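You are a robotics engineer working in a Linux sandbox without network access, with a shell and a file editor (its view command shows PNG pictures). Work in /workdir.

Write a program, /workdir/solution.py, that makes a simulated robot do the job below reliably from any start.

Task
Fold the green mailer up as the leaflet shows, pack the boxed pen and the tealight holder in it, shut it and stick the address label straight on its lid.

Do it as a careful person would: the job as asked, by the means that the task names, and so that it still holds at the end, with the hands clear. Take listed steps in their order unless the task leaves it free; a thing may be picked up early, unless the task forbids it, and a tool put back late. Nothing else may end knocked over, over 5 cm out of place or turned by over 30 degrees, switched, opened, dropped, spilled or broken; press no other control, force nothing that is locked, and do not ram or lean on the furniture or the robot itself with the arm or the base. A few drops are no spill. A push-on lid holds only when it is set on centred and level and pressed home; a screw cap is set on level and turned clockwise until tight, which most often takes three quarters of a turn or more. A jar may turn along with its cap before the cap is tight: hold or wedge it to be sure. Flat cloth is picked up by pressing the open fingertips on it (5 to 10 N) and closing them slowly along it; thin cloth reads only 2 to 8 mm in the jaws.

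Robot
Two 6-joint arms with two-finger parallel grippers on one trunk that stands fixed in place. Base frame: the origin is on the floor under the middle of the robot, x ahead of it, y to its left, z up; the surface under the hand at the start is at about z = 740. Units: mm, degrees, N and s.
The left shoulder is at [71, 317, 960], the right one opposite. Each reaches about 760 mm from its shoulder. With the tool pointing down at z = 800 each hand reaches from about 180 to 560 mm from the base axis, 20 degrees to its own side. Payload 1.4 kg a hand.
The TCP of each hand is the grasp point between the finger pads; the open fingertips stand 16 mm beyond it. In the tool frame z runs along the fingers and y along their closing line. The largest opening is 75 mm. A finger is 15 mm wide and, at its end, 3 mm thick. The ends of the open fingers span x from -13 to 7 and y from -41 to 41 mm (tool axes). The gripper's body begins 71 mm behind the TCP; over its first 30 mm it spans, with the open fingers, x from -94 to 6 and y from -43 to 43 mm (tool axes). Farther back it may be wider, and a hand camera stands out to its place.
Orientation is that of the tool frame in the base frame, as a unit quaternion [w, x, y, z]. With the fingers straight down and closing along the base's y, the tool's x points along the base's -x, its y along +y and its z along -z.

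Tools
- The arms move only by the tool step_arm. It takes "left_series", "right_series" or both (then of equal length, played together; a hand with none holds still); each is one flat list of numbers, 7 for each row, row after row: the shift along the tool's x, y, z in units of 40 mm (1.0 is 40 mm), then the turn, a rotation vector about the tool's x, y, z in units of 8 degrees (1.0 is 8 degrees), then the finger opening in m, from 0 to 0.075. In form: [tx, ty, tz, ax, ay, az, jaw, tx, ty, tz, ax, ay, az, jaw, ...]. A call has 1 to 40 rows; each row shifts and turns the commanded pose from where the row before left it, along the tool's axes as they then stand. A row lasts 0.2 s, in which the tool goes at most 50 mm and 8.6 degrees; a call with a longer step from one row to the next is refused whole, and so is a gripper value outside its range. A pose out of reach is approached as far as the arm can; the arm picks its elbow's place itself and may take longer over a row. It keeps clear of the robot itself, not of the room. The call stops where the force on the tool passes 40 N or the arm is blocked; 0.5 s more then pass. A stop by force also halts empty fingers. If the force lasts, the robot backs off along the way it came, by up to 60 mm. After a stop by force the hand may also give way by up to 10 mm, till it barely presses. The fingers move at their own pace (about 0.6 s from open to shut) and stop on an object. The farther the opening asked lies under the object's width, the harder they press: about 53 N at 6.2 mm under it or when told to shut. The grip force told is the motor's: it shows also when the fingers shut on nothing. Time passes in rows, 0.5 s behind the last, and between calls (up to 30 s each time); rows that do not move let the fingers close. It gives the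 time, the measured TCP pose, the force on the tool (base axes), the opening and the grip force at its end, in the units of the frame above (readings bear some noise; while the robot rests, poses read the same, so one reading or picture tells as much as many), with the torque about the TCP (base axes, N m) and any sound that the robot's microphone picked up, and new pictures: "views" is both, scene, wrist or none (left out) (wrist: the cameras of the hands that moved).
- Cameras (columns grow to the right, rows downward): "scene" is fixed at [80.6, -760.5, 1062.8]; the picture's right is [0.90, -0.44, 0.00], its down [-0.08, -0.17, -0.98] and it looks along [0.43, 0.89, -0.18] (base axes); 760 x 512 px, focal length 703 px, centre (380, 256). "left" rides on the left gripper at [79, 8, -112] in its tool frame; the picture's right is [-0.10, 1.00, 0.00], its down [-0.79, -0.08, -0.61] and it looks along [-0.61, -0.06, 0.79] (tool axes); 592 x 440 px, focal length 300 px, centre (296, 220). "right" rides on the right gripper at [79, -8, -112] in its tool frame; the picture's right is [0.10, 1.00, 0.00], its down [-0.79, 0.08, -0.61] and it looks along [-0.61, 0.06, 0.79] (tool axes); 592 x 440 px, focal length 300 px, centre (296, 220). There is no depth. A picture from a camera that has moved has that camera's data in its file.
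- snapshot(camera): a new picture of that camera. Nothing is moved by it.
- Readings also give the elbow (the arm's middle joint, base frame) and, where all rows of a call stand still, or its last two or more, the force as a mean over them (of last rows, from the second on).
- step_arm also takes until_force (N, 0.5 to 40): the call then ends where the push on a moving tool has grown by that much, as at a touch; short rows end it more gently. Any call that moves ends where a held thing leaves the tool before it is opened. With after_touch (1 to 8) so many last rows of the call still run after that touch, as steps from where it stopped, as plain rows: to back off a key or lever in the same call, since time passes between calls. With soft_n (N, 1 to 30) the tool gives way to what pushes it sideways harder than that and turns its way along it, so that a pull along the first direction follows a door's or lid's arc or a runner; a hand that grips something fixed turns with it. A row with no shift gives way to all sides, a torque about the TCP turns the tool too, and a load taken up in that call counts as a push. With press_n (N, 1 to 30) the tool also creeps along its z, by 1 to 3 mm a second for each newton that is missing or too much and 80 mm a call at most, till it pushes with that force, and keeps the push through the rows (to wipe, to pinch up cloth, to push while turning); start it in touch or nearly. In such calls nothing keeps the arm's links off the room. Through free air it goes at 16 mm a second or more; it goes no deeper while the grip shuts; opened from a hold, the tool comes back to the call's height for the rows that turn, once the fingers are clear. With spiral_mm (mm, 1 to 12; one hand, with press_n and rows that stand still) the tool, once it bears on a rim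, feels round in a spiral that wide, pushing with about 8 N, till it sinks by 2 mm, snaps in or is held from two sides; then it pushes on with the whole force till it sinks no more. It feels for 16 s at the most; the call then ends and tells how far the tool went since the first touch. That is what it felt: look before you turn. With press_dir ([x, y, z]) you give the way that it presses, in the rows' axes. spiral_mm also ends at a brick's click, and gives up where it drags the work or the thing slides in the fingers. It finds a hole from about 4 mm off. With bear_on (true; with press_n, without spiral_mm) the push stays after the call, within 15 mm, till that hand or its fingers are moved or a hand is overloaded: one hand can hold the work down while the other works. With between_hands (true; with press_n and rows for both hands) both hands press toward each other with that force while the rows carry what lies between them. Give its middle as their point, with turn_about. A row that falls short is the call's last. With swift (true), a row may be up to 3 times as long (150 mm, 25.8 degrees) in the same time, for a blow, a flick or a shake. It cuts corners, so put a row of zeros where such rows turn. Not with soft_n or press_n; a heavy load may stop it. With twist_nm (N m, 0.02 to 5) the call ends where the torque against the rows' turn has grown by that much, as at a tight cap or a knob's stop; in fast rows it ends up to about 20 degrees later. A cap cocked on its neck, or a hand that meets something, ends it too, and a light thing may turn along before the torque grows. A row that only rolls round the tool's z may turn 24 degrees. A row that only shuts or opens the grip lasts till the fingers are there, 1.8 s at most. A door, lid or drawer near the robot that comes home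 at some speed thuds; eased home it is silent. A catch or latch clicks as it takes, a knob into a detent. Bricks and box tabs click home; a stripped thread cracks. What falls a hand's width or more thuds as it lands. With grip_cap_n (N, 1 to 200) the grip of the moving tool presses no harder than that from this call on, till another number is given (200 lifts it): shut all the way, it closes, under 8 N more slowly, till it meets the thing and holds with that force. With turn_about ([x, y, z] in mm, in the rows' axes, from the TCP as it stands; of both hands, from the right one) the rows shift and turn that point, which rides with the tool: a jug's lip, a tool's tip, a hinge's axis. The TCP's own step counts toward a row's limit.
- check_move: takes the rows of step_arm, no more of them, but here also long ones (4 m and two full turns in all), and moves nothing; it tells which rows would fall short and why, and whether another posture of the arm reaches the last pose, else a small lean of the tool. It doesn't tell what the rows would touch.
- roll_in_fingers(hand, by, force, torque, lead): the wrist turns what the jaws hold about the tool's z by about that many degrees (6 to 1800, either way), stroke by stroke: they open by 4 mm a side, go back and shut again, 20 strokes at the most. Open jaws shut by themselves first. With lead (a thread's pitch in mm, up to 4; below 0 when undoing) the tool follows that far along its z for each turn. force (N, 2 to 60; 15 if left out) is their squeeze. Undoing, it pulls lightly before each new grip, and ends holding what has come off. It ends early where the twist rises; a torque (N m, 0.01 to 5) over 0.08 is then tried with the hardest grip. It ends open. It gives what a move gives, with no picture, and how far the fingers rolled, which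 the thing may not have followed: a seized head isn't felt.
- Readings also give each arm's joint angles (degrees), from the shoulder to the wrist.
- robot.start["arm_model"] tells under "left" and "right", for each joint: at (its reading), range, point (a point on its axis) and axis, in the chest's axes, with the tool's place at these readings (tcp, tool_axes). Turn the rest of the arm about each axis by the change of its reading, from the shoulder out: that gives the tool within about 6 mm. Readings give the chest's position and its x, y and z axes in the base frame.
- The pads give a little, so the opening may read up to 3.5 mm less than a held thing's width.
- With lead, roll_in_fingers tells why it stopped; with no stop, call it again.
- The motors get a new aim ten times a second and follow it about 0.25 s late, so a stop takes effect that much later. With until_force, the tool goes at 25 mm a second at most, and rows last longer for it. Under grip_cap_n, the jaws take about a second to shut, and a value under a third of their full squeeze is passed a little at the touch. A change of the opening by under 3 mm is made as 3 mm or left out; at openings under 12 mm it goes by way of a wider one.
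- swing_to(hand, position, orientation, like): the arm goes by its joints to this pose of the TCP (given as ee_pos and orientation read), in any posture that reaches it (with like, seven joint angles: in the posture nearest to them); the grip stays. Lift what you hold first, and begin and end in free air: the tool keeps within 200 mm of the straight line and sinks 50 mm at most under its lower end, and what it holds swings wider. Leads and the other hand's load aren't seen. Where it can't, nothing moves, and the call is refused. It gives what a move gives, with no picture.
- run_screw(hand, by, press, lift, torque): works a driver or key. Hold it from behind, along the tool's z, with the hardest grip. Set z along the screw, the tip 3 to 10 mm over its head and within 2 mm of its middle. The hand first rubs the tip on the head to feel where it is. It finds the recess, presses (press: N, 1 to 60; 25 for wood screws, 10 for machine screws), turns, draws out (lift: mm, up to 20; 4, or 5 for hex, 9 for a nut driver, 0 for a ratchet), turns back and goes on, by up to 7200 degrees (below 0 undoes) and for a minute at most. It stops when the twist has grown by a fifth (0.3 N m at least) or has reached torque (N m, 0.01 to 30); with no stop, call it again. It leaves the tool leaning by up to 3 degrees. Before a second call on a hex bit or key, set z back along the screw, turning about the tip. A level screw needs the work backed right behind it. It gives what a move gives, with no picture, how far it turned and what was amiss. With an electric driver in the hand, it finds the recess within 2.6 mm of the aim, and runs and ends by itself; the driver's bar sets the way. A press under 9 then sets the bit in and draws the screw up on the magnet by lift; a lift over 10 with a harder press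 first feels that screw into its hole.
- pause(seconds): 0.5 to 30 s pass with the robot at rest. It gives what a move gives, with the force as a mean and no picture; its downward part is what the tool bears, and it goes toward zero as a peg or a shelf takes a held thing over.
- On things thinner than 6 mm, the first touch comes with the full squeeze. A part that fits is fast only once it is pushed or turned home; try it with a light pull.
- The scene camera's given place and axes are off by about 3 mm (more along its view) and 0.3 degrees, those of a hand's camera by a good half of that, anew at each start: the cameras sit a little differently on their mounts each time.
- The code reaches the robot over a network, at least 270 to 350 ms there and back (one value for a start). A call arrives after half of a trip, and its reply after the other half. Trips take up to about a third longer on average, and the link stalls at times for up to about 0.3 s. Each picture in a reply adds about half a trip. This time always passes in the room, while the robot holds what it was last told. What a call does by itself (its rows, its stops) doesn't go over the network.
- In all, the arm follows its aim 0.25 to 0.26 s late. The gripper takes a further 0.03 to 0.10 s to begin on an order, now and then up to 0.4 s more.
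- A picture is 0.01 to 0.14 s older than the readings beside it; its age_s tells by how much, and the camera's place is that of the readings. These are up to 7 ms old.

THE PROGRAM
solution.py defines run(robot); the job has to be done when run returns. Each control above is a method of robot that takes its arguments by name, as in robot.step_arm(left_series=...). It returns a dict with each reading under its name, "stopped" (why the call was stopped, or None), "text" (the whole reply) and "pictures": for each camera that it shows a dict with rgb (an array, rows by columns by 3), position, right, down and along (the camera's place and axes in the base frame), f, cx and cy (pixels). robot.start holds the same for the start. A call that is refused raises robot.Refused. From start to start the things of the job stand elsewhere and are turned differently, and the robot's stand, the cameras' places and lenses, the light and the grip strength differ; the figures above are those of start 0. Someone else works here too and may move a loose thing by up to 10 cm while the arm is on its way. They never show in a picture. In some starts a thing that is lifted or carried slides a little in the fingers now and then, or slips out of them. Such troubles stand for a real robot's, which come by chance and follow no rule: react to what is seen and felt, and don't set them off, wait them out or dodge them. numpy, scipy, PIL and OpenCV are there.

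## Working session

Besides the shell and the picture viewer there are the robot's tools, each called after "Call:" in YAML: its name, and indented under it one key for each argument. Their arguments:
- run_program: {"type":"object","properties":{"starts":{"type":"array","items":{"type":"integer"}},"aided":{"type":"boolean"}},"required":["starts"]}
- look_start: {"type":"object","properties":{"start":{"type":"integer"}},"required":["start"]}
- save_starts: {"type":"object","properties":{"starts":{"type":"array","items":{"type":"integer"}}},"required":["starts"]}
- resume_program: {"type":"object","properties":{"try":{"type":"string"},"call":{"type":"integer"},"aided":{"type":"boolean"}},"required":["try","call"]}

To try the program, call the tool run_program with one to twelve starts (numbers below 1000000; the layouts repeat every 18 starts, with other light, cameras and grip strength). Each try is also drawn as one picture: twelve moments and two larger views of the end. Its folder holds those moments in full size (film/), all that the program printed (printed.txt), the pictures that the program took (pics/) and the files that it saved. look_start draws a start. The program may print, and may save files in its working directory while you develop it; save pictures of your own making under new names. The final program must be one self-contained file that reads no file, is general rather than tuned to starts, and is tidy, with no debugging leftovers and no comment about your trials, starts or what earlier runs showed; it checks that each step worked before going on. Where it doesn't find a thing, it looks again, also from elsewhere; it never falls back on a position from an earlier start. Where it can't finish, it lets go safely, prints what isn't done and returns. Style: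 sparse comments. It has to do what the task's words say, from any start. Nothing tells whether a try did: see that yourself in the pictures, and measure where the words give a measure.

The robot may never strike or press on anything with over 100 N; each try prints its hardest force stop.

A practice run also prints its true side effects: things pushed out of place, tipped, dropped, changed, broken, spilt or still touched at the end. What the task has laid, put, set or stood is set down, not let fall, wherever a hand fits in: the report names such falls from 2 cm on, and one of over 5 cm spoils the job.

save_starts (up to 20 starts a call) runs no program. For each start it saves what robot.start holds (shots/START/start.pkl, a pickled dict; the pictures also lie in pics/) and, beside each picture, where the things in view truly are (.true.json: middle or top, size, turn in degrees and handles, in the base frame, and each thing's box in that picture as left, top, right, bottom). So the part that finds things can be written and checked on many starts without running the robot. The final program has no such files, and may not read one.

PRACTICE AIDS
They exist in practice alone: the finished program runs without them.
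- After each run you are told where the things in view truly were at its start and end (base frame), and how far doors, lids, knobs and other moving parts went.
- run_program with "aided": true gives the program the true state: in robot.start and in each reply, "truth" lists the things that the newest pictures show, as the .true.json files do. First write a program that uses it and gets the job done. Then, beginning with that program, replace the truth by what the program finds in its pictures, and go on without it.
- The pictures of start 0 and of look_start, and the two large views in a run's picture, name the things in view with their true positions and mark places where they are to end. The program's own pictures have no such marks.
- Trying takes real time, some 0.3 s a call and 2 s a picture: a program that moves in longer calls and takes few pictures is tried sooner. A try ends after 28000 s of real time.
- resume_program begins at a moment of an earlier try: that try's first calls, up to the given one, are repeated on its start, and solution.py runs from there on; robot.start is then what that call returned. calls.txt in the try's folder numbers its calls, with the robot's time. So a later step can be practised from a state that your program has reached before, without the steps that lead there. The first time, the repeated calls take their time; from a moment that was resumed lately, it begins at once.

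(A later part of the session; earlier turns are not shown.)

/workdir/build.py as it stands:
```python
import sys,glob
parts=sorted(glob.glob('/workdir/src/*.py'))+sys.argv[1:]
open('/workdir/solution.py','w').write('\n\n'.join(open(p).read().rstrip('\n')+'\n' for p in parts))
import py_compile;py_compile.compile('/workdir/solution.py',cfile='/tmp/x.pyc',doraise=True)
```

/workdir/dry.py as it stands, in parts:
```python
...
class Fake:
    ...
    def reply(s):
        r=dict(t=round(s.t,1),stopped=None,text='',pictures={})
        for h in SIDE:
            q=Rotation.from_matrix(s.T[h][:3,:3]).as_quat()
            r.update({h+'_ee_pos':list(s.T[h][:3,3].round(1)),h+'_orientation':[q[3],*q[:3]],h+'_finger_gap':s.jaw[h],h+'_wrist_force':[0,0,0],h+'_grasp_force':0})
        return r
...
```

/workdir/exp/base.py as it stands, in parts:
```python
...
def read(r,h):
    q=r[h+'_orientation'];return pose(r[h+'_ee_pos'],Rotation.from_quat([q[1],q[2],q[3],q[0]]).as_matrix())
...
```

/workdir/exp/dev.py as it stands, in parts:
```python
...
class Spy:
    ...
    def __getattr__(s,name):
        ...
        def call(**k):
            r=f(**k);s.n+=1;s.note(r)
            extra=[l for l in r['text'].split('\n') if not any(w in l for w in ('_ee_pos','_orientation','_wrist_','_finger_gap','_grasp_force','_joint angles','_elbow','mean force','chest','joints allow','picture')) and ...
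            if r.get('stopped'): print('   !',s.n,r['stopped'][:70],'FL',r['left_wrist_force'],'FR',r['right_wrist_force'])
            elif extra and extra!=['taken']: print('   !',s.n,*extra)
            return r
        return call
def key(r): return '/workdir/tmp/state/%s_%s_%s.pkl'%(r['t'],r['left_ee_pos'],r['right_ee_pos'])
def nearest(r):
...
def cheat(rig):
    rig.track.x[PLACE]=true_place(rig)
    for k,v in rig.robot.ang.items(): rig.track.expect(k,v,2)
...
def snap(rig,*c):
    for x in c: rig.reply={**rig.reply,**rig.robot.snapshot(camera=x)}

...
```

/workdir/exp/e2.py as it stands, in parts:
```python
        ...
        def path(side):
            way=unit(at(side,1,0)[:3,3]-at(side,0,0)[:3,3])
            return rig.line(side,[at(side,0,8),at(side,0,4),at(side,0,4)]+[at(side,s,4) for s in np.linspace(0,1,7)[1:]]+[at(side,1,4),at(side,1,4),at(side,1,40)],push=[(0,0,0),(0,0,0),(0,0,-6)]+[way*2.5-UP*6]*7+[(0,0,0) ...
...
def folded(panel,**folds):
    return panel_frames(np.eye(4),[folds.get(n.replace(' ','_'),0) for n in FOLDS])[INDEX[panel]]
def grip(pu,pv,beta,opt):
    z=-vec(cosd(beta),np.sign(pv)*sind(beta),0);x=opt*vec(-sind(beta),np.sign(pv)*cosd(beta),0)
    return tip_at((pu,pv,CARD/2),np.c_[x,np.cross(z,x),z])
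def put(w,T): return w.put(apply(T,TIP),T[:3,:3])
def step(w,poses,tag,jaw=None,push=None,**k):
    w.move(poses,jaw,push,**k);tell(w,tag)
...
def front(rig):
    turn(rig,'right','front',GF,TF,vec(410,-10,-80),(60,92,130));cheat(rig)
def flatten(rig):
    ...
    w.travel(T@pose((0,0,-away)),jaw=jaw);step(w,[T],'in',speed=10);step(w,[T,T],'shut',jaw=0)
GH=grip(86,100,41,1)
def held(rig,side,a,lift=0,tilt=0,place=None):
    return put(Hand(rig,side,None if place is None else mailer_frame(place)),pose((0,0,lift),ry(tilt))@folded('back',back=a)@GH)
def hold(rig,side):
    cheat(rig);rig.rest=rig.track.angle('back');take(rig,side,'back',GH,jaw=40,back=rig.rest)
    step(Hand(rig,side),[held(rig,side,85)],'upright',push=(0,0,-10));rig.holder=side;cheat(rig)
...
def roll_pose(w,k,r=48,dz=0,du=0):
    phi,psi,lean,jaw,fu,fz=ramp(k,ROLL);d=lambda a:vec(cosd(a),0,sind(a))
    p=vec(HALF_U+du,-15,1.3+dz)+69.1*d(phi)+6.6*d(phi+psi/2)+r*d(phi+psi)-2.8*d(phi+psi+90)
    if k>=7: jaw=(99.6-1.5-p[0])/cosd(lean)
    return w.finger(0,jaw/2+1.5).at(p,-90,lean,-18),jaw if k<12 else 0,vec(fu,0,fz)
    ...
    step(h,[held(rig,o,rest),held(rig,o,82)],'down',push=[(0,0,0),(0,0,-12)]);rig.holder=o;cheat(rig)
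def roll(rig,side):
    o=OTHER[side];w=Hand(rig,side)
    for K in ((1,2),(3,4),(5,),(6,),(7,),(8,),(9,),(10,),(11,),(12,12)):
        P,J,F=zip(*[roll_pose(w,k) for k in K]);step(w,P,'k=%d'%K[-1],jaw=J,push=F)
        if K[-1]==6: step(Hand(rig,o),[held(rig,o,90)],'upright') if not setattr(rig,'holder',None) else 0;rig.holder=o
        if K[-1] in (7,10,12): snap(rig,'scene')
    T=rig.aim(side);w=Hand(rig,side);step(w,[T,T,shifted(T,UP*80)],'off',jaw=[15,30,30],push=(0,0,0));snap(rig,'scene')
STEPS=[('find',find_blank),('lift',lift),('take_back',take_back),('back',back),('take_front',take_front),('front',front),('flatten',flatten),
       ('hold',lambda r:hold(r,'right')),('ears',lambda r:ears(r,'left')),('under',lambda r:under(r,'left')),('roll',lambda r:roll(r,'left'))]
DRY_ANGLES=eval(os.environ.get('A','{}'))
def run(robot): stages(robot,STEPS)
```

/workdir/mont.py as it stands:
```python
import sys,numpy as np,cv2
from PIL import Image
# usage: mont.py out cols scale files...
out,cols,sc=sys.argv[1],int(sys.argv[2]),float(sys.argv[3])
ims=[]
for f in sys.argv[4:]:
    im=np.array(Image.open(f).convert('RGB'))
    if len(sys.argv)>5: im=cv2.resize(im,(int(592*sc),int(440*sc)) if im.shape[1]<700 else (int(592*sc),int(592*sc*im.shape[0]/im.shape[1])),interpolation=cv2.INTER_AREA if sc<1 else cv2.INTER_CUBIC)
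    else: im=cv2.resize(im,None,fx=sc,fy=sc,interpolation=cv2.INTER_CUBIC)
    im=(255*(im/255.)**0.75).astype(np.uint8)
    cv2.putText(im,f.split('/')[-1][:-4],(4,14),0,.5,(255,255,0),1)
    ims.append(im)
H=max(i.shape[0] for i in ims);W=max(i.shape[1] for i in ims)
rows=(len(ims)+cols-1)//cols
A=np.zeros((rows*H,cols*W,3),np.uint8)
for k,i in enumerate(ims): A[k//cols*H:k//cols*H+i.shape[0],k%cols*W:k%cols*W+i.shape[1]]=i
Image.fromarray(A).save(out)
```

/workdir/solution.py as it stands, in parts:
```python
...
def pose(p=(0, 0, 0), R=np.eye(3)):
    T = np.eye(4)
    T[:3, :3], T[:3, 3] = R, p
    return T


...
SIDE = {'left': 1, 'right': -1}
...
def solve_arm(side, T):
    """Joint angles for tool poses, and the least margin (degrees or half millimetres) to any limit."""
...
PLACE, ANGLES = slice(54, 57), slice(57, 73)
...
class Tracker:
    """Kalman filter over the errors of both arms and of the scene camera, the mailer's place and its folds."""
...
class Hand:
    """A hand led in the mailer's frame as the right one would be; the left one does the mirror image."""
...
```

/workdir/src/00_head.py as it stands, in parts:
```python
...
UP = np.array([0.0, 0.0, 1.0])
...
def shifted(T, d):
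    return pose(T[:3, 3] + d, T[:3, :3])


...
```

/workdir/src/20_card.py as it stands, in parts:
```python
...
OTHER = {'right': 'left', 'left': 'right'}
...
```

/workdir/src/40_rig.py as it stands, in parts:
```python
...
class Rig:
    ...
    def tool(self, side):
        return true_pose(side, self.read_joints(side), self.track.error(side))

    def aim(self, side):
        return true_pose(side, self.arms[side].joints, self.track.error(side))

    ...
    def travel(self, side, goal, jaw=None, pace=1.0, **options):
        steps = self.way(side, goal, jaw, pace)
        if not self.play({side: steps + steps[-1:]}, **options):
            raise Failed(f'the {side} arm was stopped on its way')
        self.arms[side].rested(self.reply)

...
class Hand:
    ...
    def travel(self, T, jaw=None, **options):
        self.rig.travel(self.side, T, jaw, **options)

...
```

```bash
cd /workdir && ls -la --time-style=full-iso start0 runs | head -20; cat > tmp/h1.py <<'E'
import sys;sys.path.insert(0,'/workdir')
from solution import *
np.set_printoptions(precision=0,suppress=True,linewidth=200)
class R: pass
rig=R();rig.track=Tracker()
for place in [(410,-10,-83),(380,0,-90),(350,0,-90),(410,-10,-70)]:
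  rig.track.x[PLACE]=place
  for side in SIDE:
    o=[]
    for opt in (1,-1):
      for beta in (30,41,55,65):
        G=grip(86,100,beta,opt);T=put(Hand(rig,side),folded('back',back=85)@G);q,m=solve_arm(side,T);q2,m2=solve_arm(side,T@pose((0,0,-55)))
        o.append('%d/%d:%d'%(opt,beta,min(m,m2)))
    print(place,side,*o)
E
python3 build.py exp/dev.py exp/e2.py && python3 tmp/h1.py
```

```text
runs:
total 176
drwxr-xr-x 44 agent agent 4096 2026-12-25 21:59:48.282034887 +0000 .
drwxr-xr-x  9 agent agent 4096 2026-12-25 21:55:55.681902868 +0000 ..
drwxr-xr-x  3 agent agent 4096 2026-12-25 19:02:53.363336481 +0000 002_start1
drwxr-xr-x  4 agent agent 4096 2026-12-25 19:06:29.925596301 +0000 003_start0
drwxr-xr-x  4 agent agent 4096 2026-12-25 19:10:55.197607490 +0000 004_start1
drwxr-xr-x  4 agent agent 4096 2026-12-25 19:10:55.877607519 +0000 004_start3
drwxr-xr-x  4 agent agent 4096 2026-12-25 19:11:00.885607730 +0000 004_start9
drwxr-xr-x  4 agent agent 4096 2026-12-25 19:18:28.901626627 +0000 005_start3
drwxr-xr-x  4 agent agent 4096 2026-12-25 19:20:24.449631500 +0000 006_start3
drwxr-xr-x  4 agent agent 4096 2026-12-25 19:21:58.613635472 +0000 007_start3
drwxr-xr-x  4 agent agent 4096 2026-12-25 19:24:12.101641102 +0000 008_start3
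drwxr-xr-x  4 agent agent 4096 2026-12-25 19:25:28.773644336 +0000 009_start3
drwxr-xr-x  4 agent agent 4096 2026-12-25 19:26:36.093647176 +0000 010_start3
drwxr-xr-x  4 agent agent 4096 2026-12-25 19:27:53.809650454 +0000 011_start3
drwxr-xr-x  4 agent agent 4096 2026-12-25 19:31:28.029659489 +0000 012_start3
drwxr-xr-x  4 agent agent 4096 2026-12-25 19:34:51.609668076 +0000 013_start3
drwxr-xr-x  4 agent agent 4096 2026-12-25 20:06:36.349748414 +0000 014_start3
drwxr-xr-x  3 agent agent 4096 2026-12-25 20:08:01.153751991 +0000 015_start3
(410, -10, -83) left 1/30:3 1/41:6 1/55:6 1/65:4 -1/30:29 -1/41:40 -1/55:45 -1/65:36
(410, -10, -83) right 1/30:22 1/41:26 1/55:25 1/65:22 -1/30:21 -1/41:26 -1/55:24 -1/65:20
(380, 0, -90) left 1/30:18 1/41:17 1/55:15 1/65:12 -1/30:27 -1/41:39 -1/55:40 -1/65:34
(380, 0, -90) right 1/30:18 1/41:17 1/55:15 1/65:12 -1/30:27 -1/41:39 -1/55:40 -1/65:34
(350, 0, -90) left 1/30:17 1/41:16 1/55:14 1/65:11 -1/30:27 -1/41:39 -1/55:45 -1/65:39
(350, 0, -90) right 1/30:17 1/41:16 1/55:14 1/65:11 -1/30:27 -1/41:39 -1/55:45 -1/65:39
(410, -10, -70) left 1/30:-19 1/41:-12 1/55:-10 1/65:-10 -1/30:34 -1/41:44 -1/55:57 -1/65:48
(410, -10, -70) right 1/30:-16 1/41:-11 1/55:-8 1/65:0 -1/30:-18 -1/41:-12 -1/55:-2 -1/65:-1
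```

```bash
cd /workdir && sed -i 's/^GH=grip(86,100,41,1)/GH=grip(84,102,45,-1)/; s/push_ear(rig,side,.back.);hem_ear(rig,side);/push_ear(rig,side,"back",135);push_ear(rig,side,"front",135);/' exp/e2.py && python3 build.py exp/dev.py exp/e2.py && A="{'back':73,'front':92}" python3 dry.py hold 410,-10,-83 400,-10,-88 380,0,-90 && A="{'back':73}" python3 dry.py front 425,-20,-72
```

```text
(410, -10, -83) hold FAILED the right arm does not reach there @take:1116
(400, -10, -88) hold 4 (10s); ears 13 (40s); under 24 (13s); roll 37 (28s)
(380, 0, -90) hold 4 (10s); ears 16 (40s); under 35 (13s); roll 37 (28s)
(425, -20, -72) front 21 (11s); flatten 2 (21s); hold FAILED the right arm does not reach there @take:1116
```

```bash
cd /workdir && sed -i 's/^GH=grip(84,102,45,-1)/GH=grip(86,100,41,1)/; s/jaw=40,back=rig.rest)/jaw=45,back=max(rig.rest,83))/; s/vec(410,-10,-80),(60,92,130)/vec(405,-10,-85),(60,92,130)/' exp/e2.py && python3 build.py exp/dev.py exp/e2.py && A="{'back':73,'front':92}" python3 dry.py hold 410,-10,-83 400,-10,-88 380,0,-90 && A="{'back':73}" python3 dry.py front 425,-20,-72
```

```text
(410, -10, -83) hold 4 (11s); ears 6 (40s); under 13 (13s); roll 29 (28s)
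(400, -10, -88) hold 18 (11s); ears 13 (40s); under 23 (13s); roll 23 (28s)
(380, 0, -90) hold 17 (11s); ears 16 (40s); under 17 (13s); roll 17 (28s)
(425, -20, -72) front 16 (11s); flatten 12 (21s); hold 15 (8s); ears 2 (40s); under 20 (13s); roll 26 (28s)
```

Call:
resume_program:
  try: "041_start3"
  call: 55
  aided: true

```text
start 3: the program ran to its end; ended at 255 s after 50 calls; force stops 0; side effects: ml box back is still touched; ml box right back ear is still touched; picture: runs/042_start3/film.png
truly, at the start (base frame, mm): green mailer middle [384.0, -3.0, 741.0], turned -75.0 degrees; boxed pen middle [456.0, 402.0, 758.0], turned -58.0 degrees; green mailer inside top [387.0, -2.0, 743.0], turned -75.0 degrees; tealight holder middle [388.0, 339.0, 759.0], turned -60.0 degrees; address label middle [360.0, -433.0, 815.0], turned -111.0 degrees; green mailer right front ear middle [326.0, -144.0, 741.0], turned to -0.0 degrees (shut 90.0, open 0.0); green mailer front wall middle [294.0, -27.0, 741.0], turned to 0.0 degrees (shut 90.0, open 0.0); green mailer right outer wall middle [418.0, -131.0, 741.0], turned to -0.0 degrees (shut 90.0, open 0.0); green mailer left inner wall middle [330.0, 198.0, 741.0], turned to 0.0 degrees (shut 90.0, open 0.0); green mailer left wall top middle [339.0, 162.0, 741.0], turned to 0.0 degrees (shut 90.0, open 0.0); green mailer right wall top middle [428.0, -168.0, 741.0], turned to 0.0 degrees (shut 90.0, open 0.0); green mailer left outer wall middle [349.0, 126.0, 741.0], turned to -0.0 degrees (shut 90.0, open 0.0); green mailer right inner wall middle [437.0, -204.0, 741.0], turned to 0.0 degrees (shut 90.0, open 0.0); green mailer left back ear middle [441.0, 138.0, 741.0], turned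 to 0.0 degrees (shut 90.0, open 0.0); green mailer left front ear middle [263.0, 91.0, 741.0], turned to -0.0 degrees (shut 90.0, open 0.0); green mailer right back ear middle [504.0, -96.0, 741.0], turned to 0.0 degrees (shut 90.0, open 0.0)
truly, at the end (base frame, mm): green mailer middle [429.0, -10.0, 742.0], turned -93.0 degrees; boxed pen middle [456.0, 402.0, 758.0], turned -58.0 degrees; green mailer inside top [433.0, -10.0, 743.0], turned -93.0 degrees; tealight holder middle [389.0, 339.0, 759.0], turned -60.0 degrees; address label middle [360.0, -433.0, 815.0], turned -111.0 degrees; green mailer right back ear middle [482.0, -134.0, 775.0], turned to 0.1 degrees (shut 90.0, open 0.0); green mailer left inner wall middle [435.0, 101.0, 816.0], turned to 60.6 degrees (shut 90.0, open 0.0); green mailer right lid wing middle [484.0, -126.0, 868.0], turned to 0.0 degrees (shut 90.0, open 0.0); green mailer left wall top middle [436.0, 132.0, 799.0], turned to 44.3 degrees (shut 90.0, open 0.0); green mailer left front ear middle [397.0, 90.0, 778.0], turned to 81.2 degrees (shut 90.0, open 0.0); green mailer right outer wall middle [423.0, -143.0, 742.0], turned to 0.4 degrees (shut 90.0, open 0.0); green mailer left lid wing middle [494.0, 99.0, 869.0], turned to 1.2 degrees (shut 90.0, open 0.0); green mailer left outer wall middle [435.0, 110.0, 769.0], turned to 50.4 degrees (shut 90.0, open 0.0); green mailer back wall middle [488.0, -13.0, 776.0], turned to 90.1 degrees (shut 90.0, open 0.0); green mailer left back ear middle [467.0, 85.0, 775.0], turned to 86.8 degrees (shut 90.0, open 0.0); green mailer right wall top middle [421.0, -181.0, 742.0], turned to 1.2 degrees (shut 90.0, open 0.0)
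truly, parts that move: green mailer right front ear turns from 90 (shut) to 0 (open) degrees: -0 at the start, -35.8 to 39 on the way, -20.1 at the end; green mailer front wall turns from 90 (shut) to 0 (open) degrees: 0 at the start, 0 to 151.8 on the way, 83.2 at the end; green mailer right outer wall turns from 90 (shut) to 0 (open) degrees: -0 at the start, -0 to 2.4 on the way, 0.4 at the end; green mailer left inner wall turns from 90 (shut) to 0 (open) degrees: 0 at the start, -0.1 to 110.9 on the way, 60.6 at the end; green mailer left wall top turns from 90 (shut) to 0 (open) degrees: 0 at the start, -0.1 to 79.9 on the way, 44.3 at the end; green mailer right wall top turns from 90 (shut) to 0 (open) degrees: 0 at the start, 0 to 2.3 on the way, 1.2 at the end; green mailer left outer wall turns from 90 (shut) to 0 (open) degrees: -0 at the start, -0.3 to 90.6 on the way, 50.4 at the end; green mailer right inner wall turns from 90 (shut) to 0 (open) degrees: 0 at the start, 0 to 1.2 on the way, 1.2 at the end
27
== front done: call 58 t 170
60 on err -7,-6,-8 F 0,-3,9 gap 0 dM 0,0,-1 front=129
61 let go err -8,-6,-13 F -1,-2,6 gap 0 dM 0,-1,-1 Rfe=0 front=134
62 a=145 err -8,-13,-7 F -5,-8,16 gap 0 dM 0,-1,-1 Rfe=-4 front=139 Lfe=-4
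63 a=160 err -7,-18,2 F -6,-8,25 gap 0 dM 0,-1,-1 Rfe=-14 front=144 Lfe=-13
64 a=170 err -7,-23,5 F -5,-5,29 gap 0 dM 0,-1,-1 Rfe=-24 front=148 Lfe=-24
65 a=176 err -7,-24,8 F -8,-7,34 gap 0 dM 0,-1,-1 Rfe=-32 front=151 Lfe=-32
67 off err 0,-1,0 F 1,2,0 gap 0 dM 17,-3,-4 Rfe=-21 front=88 Lfe=-21 back=68
== flatten done: call 67 t 188
69 in err 1,0,-1 F 0,-2,2 gap 46 dM 0,0,0 
70 shut err -1,-1,0 F 1,2,0 gap 2 dM -2,2,0 tilt 1 Rbe=0 back=82
71 upright err 1,-1,-2 F 0,0,9 gap 2 dM -1,2,0 tilt 2 Ro=2 back=84
== hold done: call 71 t 196
73 behind err -1,0,1 F -1,-1,0 gap 0 dM 0,0,0 tilt 2 
74 e=45 err 4,-1,-1 F -2,8,-3 gap 0 dM -2,-1,1 tilt 2 Lbe=43
75 e=90 err 8,-3,1 F -1,2,0 gap 0 dM -3,-1,1 tilt 2 Lbe=93
76 e=135 err 6,9,10 F -3,-3,2 gap 0 dM -1,0,0 tilt 2 Lbe=139
77 off err -1,-1,0 F 2,-4,-2 gap 0 dM -1,1,0 tilt 2 Lbe=71
79 behind err 0,0,1 F 0,3,0 gap 0 dM 0,0,0 tilt 2 
80 e=45 err 0,2,2 F 0,-2,2 gap 0 dM 2,1,-1 tilt 2 Lfe=31
81 e=90 err 5,-5,1 F -2,-3,2 gap 0 dM 0,0,0 tilt 2 Lfe=91
82 e=135 err 10,-17,-3 F -3,3,-4 gap 0 dM -2,-1,1 tilt 2 front=80 Lfe=153
83 off err 0,1,1 F -1,6,-3 gap 0 dM -2,-1,0 tilt 2 Lfe=78
== ears done: call 84 t 222
86 lifted err 1,1,0 F -1,-6,2 gap 2 dM -1,0,0 tilt 6 Rfe=-20 Rt=2 back=68
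88 under err -1,-1,0 F -2,1,-1 gap 8 dM -1,0,0 tilt 6 
89 down err 2,0,-2 F 0,1,9 gap 2 dM -1,0,0 tilt 2 Li=3 Lt=3 Lo=4 back=81
== under done: call 89 t 233
90 k=2 err 0,0,0 F 1,-3,-1 gap 20 dM 0,-1,0 tilt 2 Li=9 Lt=10 Lo=23
91 k=4 err 1,0,2 F -2,-3,-3 gap 40 dM 0,0,0 tilt 2 Li=7 Lt=8 Lo=58 Lbe=82 Lfe=81
92 k=5 err 3,-2,2 F 0,3,-3 gap 52 dM 0,0,0 tilt 2 Lt=7 Lo=80 Lbe=87 Lfe=87
93 k=6 err 0,-3,-2 F -6,-7,1 gap 60 dM 0,0,0 tilt 2 Li=13 Lt=28 Lo=90 Lbe=92 Lfe=91
94 upright err 1,0,-2 F 3,3,8 gap 2 dM 0,-1,0 tilt 2 Lt=30 Lbe=90 Lfe=90 back=89
95 k=7 err 4,-5,-2 F -4,-6,3 gap 56 dM 0,-1,1 tilt 2 Li=28 Lt=56 Lfe=92
97 k=8 err 5,-5,-2 F -5,-6,4 gap 56 dM -1,-1,1 tilt 2 Li=32 Lt=72
98 k=9 err 4,-5,-1 F -2,0,5 gap 50 dM -1,-1,1 tilt 1 front=82 Li=45 Lt=77 Lfe=94
99 k=10 err 3,-4,0 F -1,-2,4 gap 39 dM -1,-1,1 Li=62 Lt=79
101 k=11 err 1,-2,1 F 0,1,2 gap 24 dM -1,-1,1 Ro=0 Li=82
102 k=12 err 2,-1,6 F -1,-3,2 gap 8 dM 0,-1,0 Li=110 Lt=69
104 off err 1,-1,1 F 0,0,-2 gap 30 dM -1,0,0 Li=60 Lt=44 Lo=50 Lbe=86
== roll done: call 105 t 254
```

```bash
cd /workdir && ls runs/042_start3/pics | tail -12; cd runs/042_start3/pics; python3 /workdir/mont.py /workdir/tmp/m.png 2 0.9 $(ls *scene.png | tail -7 | sed -n '1p;4p;5p;6p')
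```

```text
113_scene.json
113_scene.png
116_scene.json
116_scene.png
126_scene.json
126_scene.png
130_scene.json
130_scene.png
133_scene.json
133_scene.png
135_scene.json
135_scene.png
```

View /workdir/tmp/m.png

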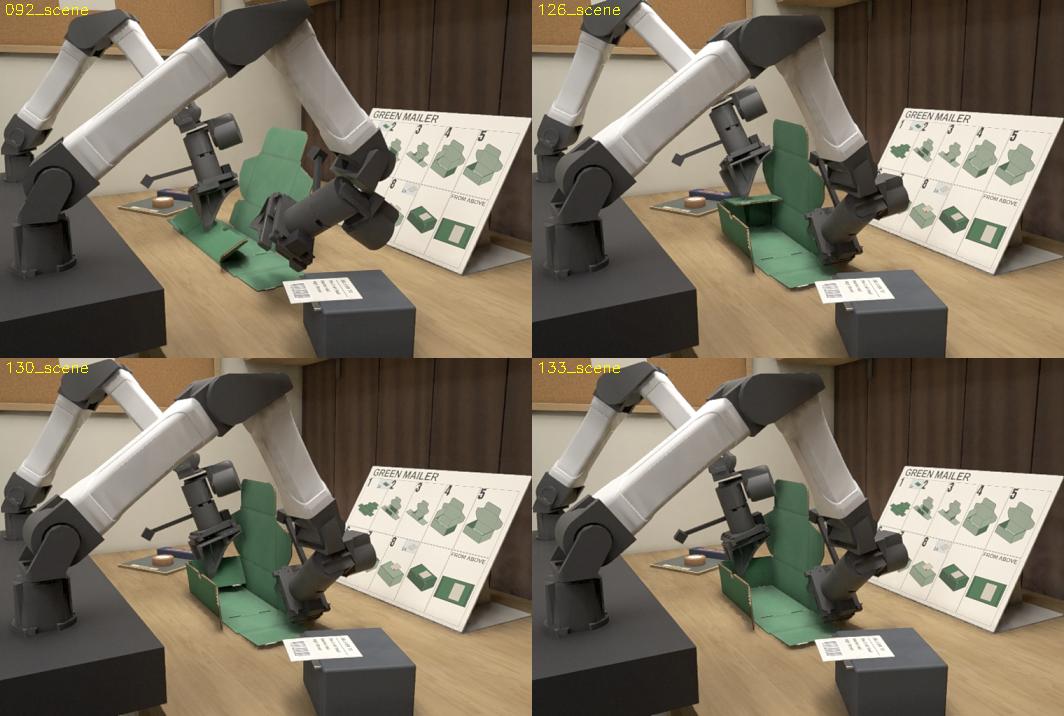

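```bash
cd /workdir
python3 - <<'E'
s=open('exp/e2.py').read()
a=s.index('def roll(rig,side):');b=s.index('STEPS=')
s=s[:a]+'''def roll(rig,side):
    o=OTHER[side];w=Hand(rig,side)
    for K in ((1,2),(3,4),(5,),(6,),(7,),(8,),(9,),(10,)):
        P,J,F=zip(*[roll_pose(w,k) for k in K]);step(w,P,'k=%d'%K[-1],jaw=J,push=F)
        if K[-1]==6: step(Hand(rig,o),[held(rig,o,90)],'upright') if not setattr(rig,'holder',None) else 0;rig.holder=o
def latch(rig,side):
    w=Hand(rig,side);rig.holder=None
    for k,F in ((10.5,8),(11,10),(11.3,12),(11.55,14),(11.8,16),(12,18),(12,26)):
        P,J,_=roll_pose(w,k);J=max(J,9);step(w,[P,P],'k=%.1f J=%d'%(k,J),jaw=J,push=(0,0,-F))
    snap(rig,'scene')
    T=rig.aim(side);w=Hand(rig,side);step(w,[T,T,shifted(T,UP*80)],'off',jaw=[15,30,30],push=(0,0,0));snap(rig,'scene')
'''+s[b:].replace("('roll',lambda r:roll(r,'left'))","('roll',lambda r:roll(r,'left')),('latch',lambda r:latch(r,'left'))")
open('exp/e2.py','w').write(s)
E
python3 build.py exp/dev.py exp/e2.py
```

```text
(no output)
```

Call:
resume_program:
  try: "042_start3"
  call: 89
  aided: true

```text
start 3: the program ran to its end; ended at 266 s after 21 calls; force stops 0; side effects: ml box back is still touched; ml box right back ear is still touched; picture: runs/043_start3/film.png
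truly, at the start (base frame, mm): green mailer middle [384.0, -3.0, 741.0], turned -75.0 degrees; boxed pen middle [456.0, 402.0, 758.0], turned -58.0 degrees; green mailer inside top [387.0, -2.0, 743.0], turned -75.0 degrees; tealight holder middle [388.0, 339.0, 759.0], turned -60.0 degrees; address label middle [360.0, -433.0, 815.0], turned -111.0 degrees; green mailer right front ear middle [326.0, -144.0, 741.0], turned to -0.0 degrees (shut 90.0, open 0.0); green mailer front wall middle [294.0, -27.0, 741.0], turned to 0.0 degrees (shut 90.0, open 0.0); green mailer right outer wall middle [418.0, -131.0, 741.0], turned to -0.0 degrees (shut 90.0, open 0.0); green mailer left inner wall middle [330.0, 198.0, 741.0], turned to 0.0 degrees (shut 90.0, open 0.0); green mailer left wall top middle [339.0, 162.0, 741.0], turned to 0.0 degrees (shut 90.0, open 0.0); green mailer right wall top middle [428.0, -168.0, 741.0], turned to 0.0 degrees (shut 90.0, open 0.0); green mailer left outer wall middle [349.0, 126.0, 741.0], turned to -0.0 degrees (shut 90.0, open 0.0); green mailer right inner wall middle [437.0, -204.0, 741.0], turned to 0.0 degrees (shut 90.0, open 0.0); green mailer left back ear middle [441.0, 138.0, 741.0], turned to 0.0 degrees (shut 90.0, open 0.0); green mailer left front ear middle [263.0, 91.0, 741.0], turned to -0.0 degrees (shut 90.0, open 0.0); green mailer right back ear middle [504.0, -96.0, 741.0], turned to 0.0 degrees (shut 90.0, open 0.0)
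truly, at the end (base frame, mm): green mailer middle [431.0, -10.0, 742.0], turned -93.0 degrees; boxed pen middle [456.0, 402.0, 758.0], turned -58.0 degrees; green mailer inside top [435.0, -10.0, 743.0], turned -93.0 degrees; tealight holder middle [389.0, 339.0, 759.0], turned -60.0 degrees; address label middle [360.0, -433.0, 815.0], turned -111.0 degrees; green mailer right back ear middle [483.0, -134.0, 775.0], turned to -0.2 degrees (shut 90.0, open 0.0); green mailer left wall top middle [436.0, 85.0, 812.0], turned to 71.1 degrees (shut 90.0, open 0.0); green mailer right lid wing middle [484.0, -126.0, 868.0], turned to 0.0 degrees (shut 90.0, open 0.0); green mailer left front ear middle [399.0, 87.0, 778.0], turned to 89.5 degrees (shut 90.0, open 0.0); green mailer left inner wall middle [436.0, 82.0, 779.0], turned to 108.0 degrees (shut 90.0, open 0.0); green mailer left outer wall middle [436.0, 89.0, 776.0], turned to 89.9 degrees (shut 90.0, open 0.0); green mailer right outer wall middle [424.0, -142.0, 742.0], turned to 0.7 degrees (shut 90.0, open 0.0); green mailer left lid wing middle [496.0, 100.0, 868.0], turned to 1.2 degrees (shut 90.0, open 0.0); green mailer back wall middle [490.0, -13.0, 776.0], turned to 90.3 degrees (shut 90.0, open 0.0); green mailer left back ear middle [468.0, 84.0, 775.0], turned to 89.6 degrees (shut 90.0, open 0.0); green mailer right wall top middle [422.0, -180.0, 742.0], turned to 1.2 degrees (shut 90.0, open 0.0)
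truly, parts that move: green mailer right front ear turns from 90 (shut) to 0 (open) degrees: -0 at the start, -35.8 to 38.9 on the way, -20.1 at the end; green mailer front wall turns from 90 (shut) to 0 (open) degrees: 0 at the start, 0 to 151.8 on the way, 82.9 at the end; green mailer right outer wall turns from 90 (shut) to 0 (open) degrees: -0 at the start, -0 to 2.4 on the way, 0.7 at the end; green mailer left inner wall turns from 90 (shut) to 0 (open) degrees: 0 at the start, 0 to 110.5 on the way, 108 at the end; green mailer left wall top turns from 90 (shut) to 0 (open) degrees: 0 at the start, 0 to 79.8 on the way, 71.1 at the end; green mailer right wall top turns from 90 (shut) to 0 (open) degrees: 0 at the start, 0 to 2.3 on the way, 1.2 at the end; green mailer left outer wall turns from 90 (shut) to 0 (open) degrees: -0 at the start, -0.3 to 90.4 on the way, 89.9 at the end; green mailer right inner wall turns from 90 (shut) to 0 (open) degrees: 0 at the start, 0 to 1.2 on the way, 1.2 at the end
resume 232.6_[4 off 0.3
90 k=2 err 0,0,0 F 0,-3,-1 gap 20 dM 0,-1,0 tilt 2 Rfe=-20 front=80 Ro=2 Li=9 Lt=9 Lo=23 Lbe=71 Lfe=78 back=81
91 k=4 err 1,0,2 F -2,1,-2 gap 40 dM 0,0,0 tilt 2 Lo=58 Lbe=82 Lfe=81
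92 k=5 err 3,-2,2 F -1,3,-3 gap 52 dM 0,0,0 tilt 2 Li=6 Lt=7 Lo=80 Lbe=87 Lfe=87
93 k=6 err 1,-3,-2 F -3,-4,1 gap 60 dM 0,0,0 tilt 2 Li=13 Lt=30 Lo=90 Lbe=90 Lfe=90
94 upright err 1,1,-2 F 2,6,6 gap 2 dM 0,0,0 tilt 2 back=89
95 k=7 err 3,-4,-1 F -3,-1,4 gap 56 dM 0,-1,0 tilt 2 Li=30 Lt=53
96 k=8 err 5,-5,-1 F -2,-2,3 gap 56 dM 0,-1,0 tilt 2 Li=34 Lt=71 Lfe=93
97 k=9 err 4,-4,-1 F -2,-2,4 gap 50 dM 0,0,0 tilt 1 front=81 Li=46 Lt=76
98 k=10 err 2,-4,-2 F 1,6,2 gap 37 dM -1,-1,1 Li=66 Lt=79 Lo=88 Lfe=89
== roll done: call 98 t 247
99 k=10.5 J=32 err -1,-8,-13 F 1,0,2 gap 33 dM -1,-1,1 Li=80
100 k=11.0 J=25 err -2,-13,-19 F -1,-1,1 gap 25 dM -1,-1,1 Li=90
101 k=11.3 J=20 err 0,-12,-17 F -1,-2,4 gap 19 dM -1,0,1 Li=94 Lt=76
102 k=11.6 J=16 err 1,-12,-17 F -1,1,7 gap 17 dM -1,0,1 Ro=0 Li=99 Lt=73
   ! 103 stopped in row 2 (left hand): the held thing left the tool; the comman FL [0.2, 0.5, 0.1] FR [0.1, 0.1, 0.3]
104 k=11.8 J=12 err -1,-11,-19 F -1,-5,7 gap 12 dM 0,0,0 Li=108 Lt=69
   ! 105 stopped in row 2 (left hand): the held thing left the tool; the comman FL [-0.3, 0.1, -0.5] FR [-0.5, 0.4, 0.5]
106 k=12.0 J=9 err -1,-11,-19 F 3,2,8 gap 9 dM 0,0,0 Li=110 Lo=90
107 k=12.0 J=9 err -2,-12,-20 F 2,1,16 gap 9 dM 0,0,0 Li=108 Lt=71
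109 off err -2,0,-1 F 2,0,-3 gap 30 dM 1,0,0 
== latch done: call 110 t 265
```

```bash
cd /workdir && tail -16 runs/043_start3/calls.txt | cut -c1-260; ls runs/043_start3
```

```text
95 242.5 s step_arm
96 243.8 s step_arm
97 245.0 s step_arm
98 247.0 s step_arm
99 248.2 s step_arm
100 249.5 s step_arm
101 250.8 s step_arm
102 252.1 s step_arm
103 253.9 s step_arm
104 255.5 s step_arm
105 257.2 s step_arm
106 258.9 s step_arm
107 260.3 s step_arm
108 260.7 s snapshot
109 264.8 s step_arm
110 265.1 s snapshot
calls.txt
film
film.png
pics
printed.txt
solution.py
```

```bash
cd /workdir && python3 - <<'E'
s=open('exp/dev.py').read()
s=s.replace("""            if r.get('stopped'): print('   !',s.n,r['stopped'][:70],'FL',r['left_wrist_force'],'FR',r['right_wrist_force'])
""","""            if r.get('stopped'): print('   !',s.n,r['stopped'][:60],*([] if 'held thing' in r['stopped'] else ['FL',r['left_wrist_force'],'FR',r['right_wrist_force']]),*[l for l in extra if 'stopped' not in l])
""")
open('exp/dev.py','w').write(s)
s=open('exp/e2.py').read()
b=s.index('STEPS=')
s=s[:b]+'''def seat(rig,side):
    cheat(rig);w=Hand(rig,side)
    for v in (-30,):
        at=lambda z:w.at((92.5,v,z),-150,5,-10)
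        w.travel(at(100),jaw=0);step(w,[at(80),at(73)],'on',speed=6)
        for F in (10,20,30): step(w,[at(71)]*2,'F=%d'%F,push=(0,0,-F));print(list(rig.reply.keys()) if F==10 else '',rig.robot.ang['left top'])
        step(w,[at(73),at(100)],'off',push=(0,0,0));print(rig.robot.ang['left top'])
'''+s[b:].replace("('latch',lambda r:latch(r,'left'))","('latch',lambda r:latch(r,'left')),('seat',lambda r:seat(r,'left'))")
open('exp/e2.py','w').write(s)
E
python3 build.py exp/dev.py exp/e2.py
```

```text
(no output)
```

Call:
resume_program:
  try: "043_start3"
  call: 98
  aided: true

```text
start 3: the program ran to its end; ended at 278 s after 18 calls; force stops 0; side effects: ml box back is still touched; ml box right back ear is still touched; picture: runs/044_start3/film.png
truly, at the start (base frame, mm): green mailer middle [384.0, -3.0, 741.0], turned -75.0 degrees; boxed pen middle [456.0, 402.0, 758.0], turned -58.0 degrees; green mailer inside top [387.0, -2.0, 743.0], turned -75.0 degrees; tealight holder middle [388.0, 339.0, 759.0], turned -60.0 degrees; address label middle [360.0, -433.0, 815.0], turned -111.0 degrees; green mailer right front ear middle [326.0, -144.0, 741.0], turned to -0.0 degrees (shut 90.0, open 0.0); green mailer front wall middle [294.0, -27.0, 741.0], turned to 0.0 degrees (shut 90.0, open 0.0); green mailer right outer wall middle [418.0, -131.0, 741.0], turned to -0.0 degrees (shut 90.0, open 0.0); green mailer left inner wall middle [330.0, 198.0, 741.0], turned to 0.0 degrees (shut 90.0, open 0.0); green mailer left wall top middle [339.0, 162.0, 741.0], turned to 0.0 degrees (shut 90.0, open 0.0); green mailer right wall top middle [428.0, -168.0, 741.0], turned to 0.0 degrees (shut 90.0, open 0.0); green mailer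 left outer wall middle [349.0, 126.0, 741.0], turned to -0.0 degrees (shut 90.0, open 0.0); green mailer right inner wall middle [437.0, -204.0, 741.0], turned to 0.0 degrees (shut 90.0, open 0.0); green mailer left back ear middle [441.0, 138.0, 741.0], turned to 0.0 degrees (shut 90.0, open 0.0); green mailer left front ear middle [263.0, 91.0, 741.0], turned to -0.0 degrees (shut 90.0, open 0.0); green mailer right back ear middle [504.0, -96.0, 741.0], turned to 0.0 degrees (shut 90.0, open 0.0)
truly, at the end (base frame, mm): green mailer middle [431.0, -9.0, 742.0], turned -93.0 degrees; boxed pen middle [456.0, 402.0, 758.0], turned -58.0 degrees; green mailer inside top [435.0, -9.0, 743.0], turned -93.0 degrees; tealight holder middle [389.0, 339.0, 759.0], turned -60.0 degrees; address label middle [360.0, -433.0, 815.0], turned -111.0 degrees; green mailer right back ear middle [483.0, -133.0, 775.0], turned to -0.7 degrees (shut 90.0, open 0.0); green mailer left inner wall middle [437.0, 101.0, 813.0], turned to 65.1 degrees (shut 90.0, open 0.0); green mailer right lid wing middle [484.0, -125.0, 868.0], turned to 0.0 degrees (shut 90.0, open 0.0); green mailer left front ear middle [401.0, 91.0, 777.0], turned to 82.9 degrees (shut 90.0, open 0.0); green mailer left wall top middle [439.0, 133.0, 798.0], turned to 44.4 degrees (shut 90.0, open 0.0); green mailer right outer wall middle [423.0, -141.0, 742.0], turned to 0.7 degrees (shut 90.0, open 0.0); green mailer left outer wall middle [438.0, 111.0, 768.0], turned to 50.6 degrees (shut 90.0, open 0.0); green mailer left lid wing middle [496.0, 100.0, 868.0], turned to 1.1 degrees (shut 90.0, open 0.0); green mailer back wall middle [489.0, -12.0, 776.0], turned to 90.1 degrees (shut 90.0, open 0.0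); green mailer right wall top middle [421.0, -179.0, 742.0], turned to 1.1 degrees (shut 90.0, open 0.0); green mailer left back ear middle [469.0, 86.0, 775.0], turned to 86.9 degrees (shut 90.0, open 0.0)
truly, parts that move: green mailer right front ear turns from 90 (shut) to 0 (open) degrees: -0 at the start, -20.1 to -0 on the way, -20.1 at the end; green mailer front wall turns from 90 (shut) to 0 (open) degrees: 0 at the start, 0 to 85.1 on the way, 85.1 at the end; green mailer right outer wall turns from 90 (shut) to 0 (open) degrees: -0 at the start, -0 to 2.4 on the way, 0.7 at the end; green mailer left inner wall turns from 90 (shut) to 0 (open) degrees: 0 at the start, 0 to 110 on the way, 65.1 at the end; green mailer left wall top turns from 90 (shut) to 0 (open) degrees: 0 at the start, 0 to 79.8 on the way, 44.4 at the end; green mailer right wall top turns from 90 (shut) to 0 (open) degrees: 0 at the start, 0 to 1.2 on the way, 1.1 at the end; green mailer left outer wall turns from 90 (shut) to 0 (open) degrees: -0 at the start, -0 to 90.4 on the way, 50.6 at the end; green mailer right inner wall turns from 90 (shut) to 0 (open) degrees: 0 at the start, 0 to 1.2 on the way, 1.2 at the end
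resume 247.0_[4 off 0.3
99 k=10.5 J=32 err -1,-8,-13 F 0,0,2 gap 33 dM -1,-1,1 Rfe=-20 front=82 Li=80 Lt=79 Lo=88 Lbe=89 Lfe=89 back=90
100 k=11.0 J=25 err -2,-12,-19 F 0,0,2 gap 25 dM -1,-1,1 Li=90
101 k=11.3 J=20 err -1,-12,-17 F 2,4,3 gap 19 dM -1,0,0 Li=95 Lt=75
102 k=11.6 J=16 err 0,-12,-17 F 0,0,7 gap 17 dM -1,0,0 Li=99 Lt=73
   ! 103 stopped in row 2 (left hand): the held thing left the tool; 
104 k=11.8 J=12 err -1,-12,-19 F 0,-2,6 gap 12 dM 0,0,0 Li=108 Lt=69
105 k=12.0 J=9 err -1,-12,-19 F 0,-1,11 gap 9 dM 0,0,0 
   ! 106 stopped in row 1 (left hand): the held thing left the tool; 
107 k=12.0 J=9 err -2,-12,-20 F 1,-1,16 gap 9 dM 0,0,0 
109 off err -2,0,-1 F 1,1,-2 gap 30 dM 0,2,0 tilt 1 Li=65 Lt=44 Lo=50 Lbe=86 Lfe=81
== latch done: call 110 t 264
112 on err 0,2,2 F 0,0,2 gap 0 dM 1,-1,0 Li=70 Lt=46 Lo=48
113 F=10 err 4,2,1 F 0,-2,10 gap 0 dM 1,-1,0 Lo=54 Lfe=93
['stopped', 'text', 't', 'left_ee_pos', 'left_orientation', 'left_wrist_force', 'left_wrist_torque', 'left_finger_gap', 'left_grasp_force', 'left_joint angles', 'left_elbow', 'right_ee_pos', 'right_orientation', 'right_wrist_force', 'right_wrist_torque', 'right_finger_gap', 'right_grasp_force', 'right_joint angles', 'right_elbow', "left joints allow a turn about the tool's z of", 'chest position', 'chest axes', 'truth', 'pictures'] 46.5
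114 F=20 err 12,1,-2 F 1,-4,17 gap 0 dM 1,-1,0 front=84 Lo=62 Lbe=87 Lfe=112
 45.6
115 F=30 err 11,-4,-9 F 0,-2,24 gap 0 dM 1,-1,0 Lfe=114
 45.7
116 off err 0,0,0 F 3,4,-3 gap 0 dM 1,-1,0 Li=65 Lt=44 Lo=50 Lfe=82
44.4
== seat done: call 116 t 278
```

Call:
resume_program:
  try: "043_start3"
  call: 110
  aided: true

```text
start 3: the program ran to its end; ended at 278 s after 6 calls; force stops 0; side effects: ml box back is still touched; ml box right back ear is still touched; picture: runs/045_start3/film.png
truly, at the start (base frame, mm): green mailer middle [384.0, -3.0, 741.0], turned -75.0 degrees; boxed pen middle [456.0, 402.0, 758.0], turned -58.0 degrees; green mailer inside top [387.0, -2.0, 743.0], turned -75.0 degrees; tealight holder middle [388.0, 339.0, 759.0], turned -60.0 degrees; address label middle [360.0, -433.0, 815.0], turned -111.0 degrees; green mailer right front ear middle [326.0, -144.0, 741.0], turned to -0.0 degrees (shut 90.0, open 0.0); green mailer front wall middle [294.0, -27.0, 741.0], turned to 0.0 degrees (shut 90.0, open 0.0); green mailer right outer wall middle [418.0, -131.0, 741.0], turned to -0.0 degrees (shut 90.0, open 0.0); green mailer left inner wall middle [330.0, 198.0, 741.0], turned to 0.0 degrees (shut 90.0, open 0.0); green mailer left wall top middle [339.0, 162.0, 741.0], turned to 0.0 degrees (shut 90.0, open 0.0); green mailer right wall top middle [428.0, -168.0, 741.0], turned to 0.0 degrees (shut 90.0, open 0.0); green mailer left outer wall middle [349.0, 126.0, 741.0], turned to -0.0 degrees (shut 90.0, open 0.0); green mailer right inner wall middle [437.0, -204.0, 741.0], turned to 0.0 degrees (shut 90.0, open 0.0); green mailer left back ear middle [441.0, 138.0, 741.0], turned to 0.0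 degrees (shut 90.0, open 0.0); green mailer left front ear middle [263.0, 91.0, 741.0], turned to -0.0 degrees (shut 90.0, open 0.0); green mailer right back ear middle [504.0, -96.0, 741.0], turned to 0.0 degrees (shut 90.0, open 0.0)
truly, at the end (base frame, mm): green mailer middle [431.0, -10.0, 742.0], turned -93.0 degrees; boxed pen middle [456.0, 402.0, 758.0], turned -58.0 degrees; green mailer inside top [435.0, -10.0, 743.0], turned -93.0 degrees; tealight holder middle [389.0, 339.0, 759.0], turned -60.0 degrees; address label middle [360.0, -433.0, 815.0], turned -111.0 degrees; green mailer right back ear middle [483.0, -134.0, 775.0], turned to -0.3 degrees (shut 90.0, open 0.0); green mailer left wall top middle [436.0, 85.0, 811.0], turned to 88.2 degrees (shut 90.0, open 0.0); green mailer right lid wing middle [484.0, -126.0, 868.0], turned to 0.0 degrees (shut 90.0, open 0.0); green mailer left front ear middle [402.0, 87.0, 776.0], turned to 89.5 degrees (shut 90.0, open 0.0); green mailer right outer wall middle [424.0, -143.0, 742.0], turned to 0.7 degrees (shut 90.0, open 0.0); green mailer left inner wall middle [436.0, 81.0, 777.0], turned to 91.2 degrees (shut 90.0, open 0.0); green mailer left outer wall middle [436.0, 89.0, 776.0], turned to 89.6 degrees (shut 90.0, open 0.0); green mailer left lid wing middle [496.0, 99.0, 868.0], turned to 1.1 degrees (shut 90.0, open 0.0); green mailer back wall middle [490.0, -13.0, 776.0], turned to 90.3 degrees (shut 90.0, open 0.0); green mailer right wall top middle [421.0, -180.0, 742.0], turned to 1.2 degrees (shut 90.0, open 0.0); green mailer left back ear middle [468.0, 83.0, 775.0], turned to 89.5 degrees (shut 90.0, open 0.0)
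truly, parts that move: green mailer right front ear turns from 90 (shut) to 0 (open) degrees: -0 at the start, -0 to -0 on the way, -0 at the end; green mailer front wall turns from 90 (shut) to 0 (open) degrees: 0 at the start, 0 to 82.9 on the way, 82.9 at the end; green mailer right outer wall turns from 90 (shut) to 0 (open) degrees: -0 at the start, -0 to 0.9 on the way, 0.7 at the end; green mailer left inner wall turns from 90 (shut) to 0 (open) degrees: 0 at the start, 0 to 110.5 on the way, 91.2 at the end; green mailer left wall top turns from 90 (shut) to 0 (open) degrees: 0 at the start, 0 to 88.5 on the way, 88.2 at the end; green mailer right wall top turns from 90 (shut) to 0 (open) degrees: 0 at the start, 0 to 1.2 on the way, 1.2 at the end; green mailer left outer wall turns from 90 (shut) to 0 (open) degrees: -0 at the start, -0 to 90.4 on the way, 89.6 at the end; green mailer right inner wall turns from 90 (shut) to 0 (open) degrees: 0 at the start, 0 to 0 on the way, 0 at the end
resume 264.8_[4 off 1.7
112 on err -1,0,1 F 0,-1,2 gap 0 dM 0,0,0 Rfe=-20 front=82 Li=108 Lt=71 Lo=89 Lbe=89 Lfe=89 back=90
113 F=10 err -1,-1,0 F -1,-3,11 gap 0 dM 0,0,0 Li=102 Lt=77
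['stopped', 'text', 't', 'left_ee_pos', 'left_orientation', 'left_wrist_force', 'left_wrist_torque', 'left_finger_gap', 'left_grasp_force', 'left_joint angles', 'left_elbow', 'right_ee_pos', 'right_orientation', 'right_wrist_force', 'right_wrist_torque', 'right_finger_gap', 'right_grasp_force', 'right_joint angles', 'right_elbow', "left joints allow a turn about the tool's z of", 'chest position', 'chest axes', 'truth', 'pictures'] 77.0
   ! 114 heard: click, click
114 F=20 err 0,-2,-1 F -2,1,22 gap 0 dM 0,0,0 Li=96 Lt=83
 83.8
115 F=30 err -2,-6,-8 F -2,-1,28 gap 0 dM 0,0,0 Li=91 Lt=88
 88.5
116 off err 0,1,1 F 0,0,-1 gap 0 dM 0,0,0 
88.2
== seat done: call 116 t 278
```

```bash
cd /workdir
python3 - <<'E'
s=open('exp/e2.py').read()
a=s.index('def latch(rig,side):');b=s.index('def seat')
s=s[:a]+'''def latch(rig,side):
    w=Hand(rig,side);rig.holder=None
    P,J,F=zip(*[roll_pose(w,k,r=45) for k in (11,11.6)]);step(w,P,'k=11.6',jaw=J,push=F)
    P=roll_pose(w,12,r=45)[0]
    step(w,[P]*6,'squeeze',jaw=0,push=(0,0,0),grip_cap_n=11)
    for F in (15,25,32,38): step(w,[P]*2,'F=%d'%F,push=(0,0,-F))
    T=rig.tool(side);w=Hand(rig,side);step(w,[T,T,T,shifted(T,UP*80)],'off',jaw=[0,15,30,30],push=(0,0,0),grip_cap_n=200)
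'''+s[b:].replace(",('seat',lambda r:seat(r,'left'))","")
open('exp/e2.py','w').write(s)
E
python3 build.py exp/dev.py exp/e2.py
```

```text
(no output)
```

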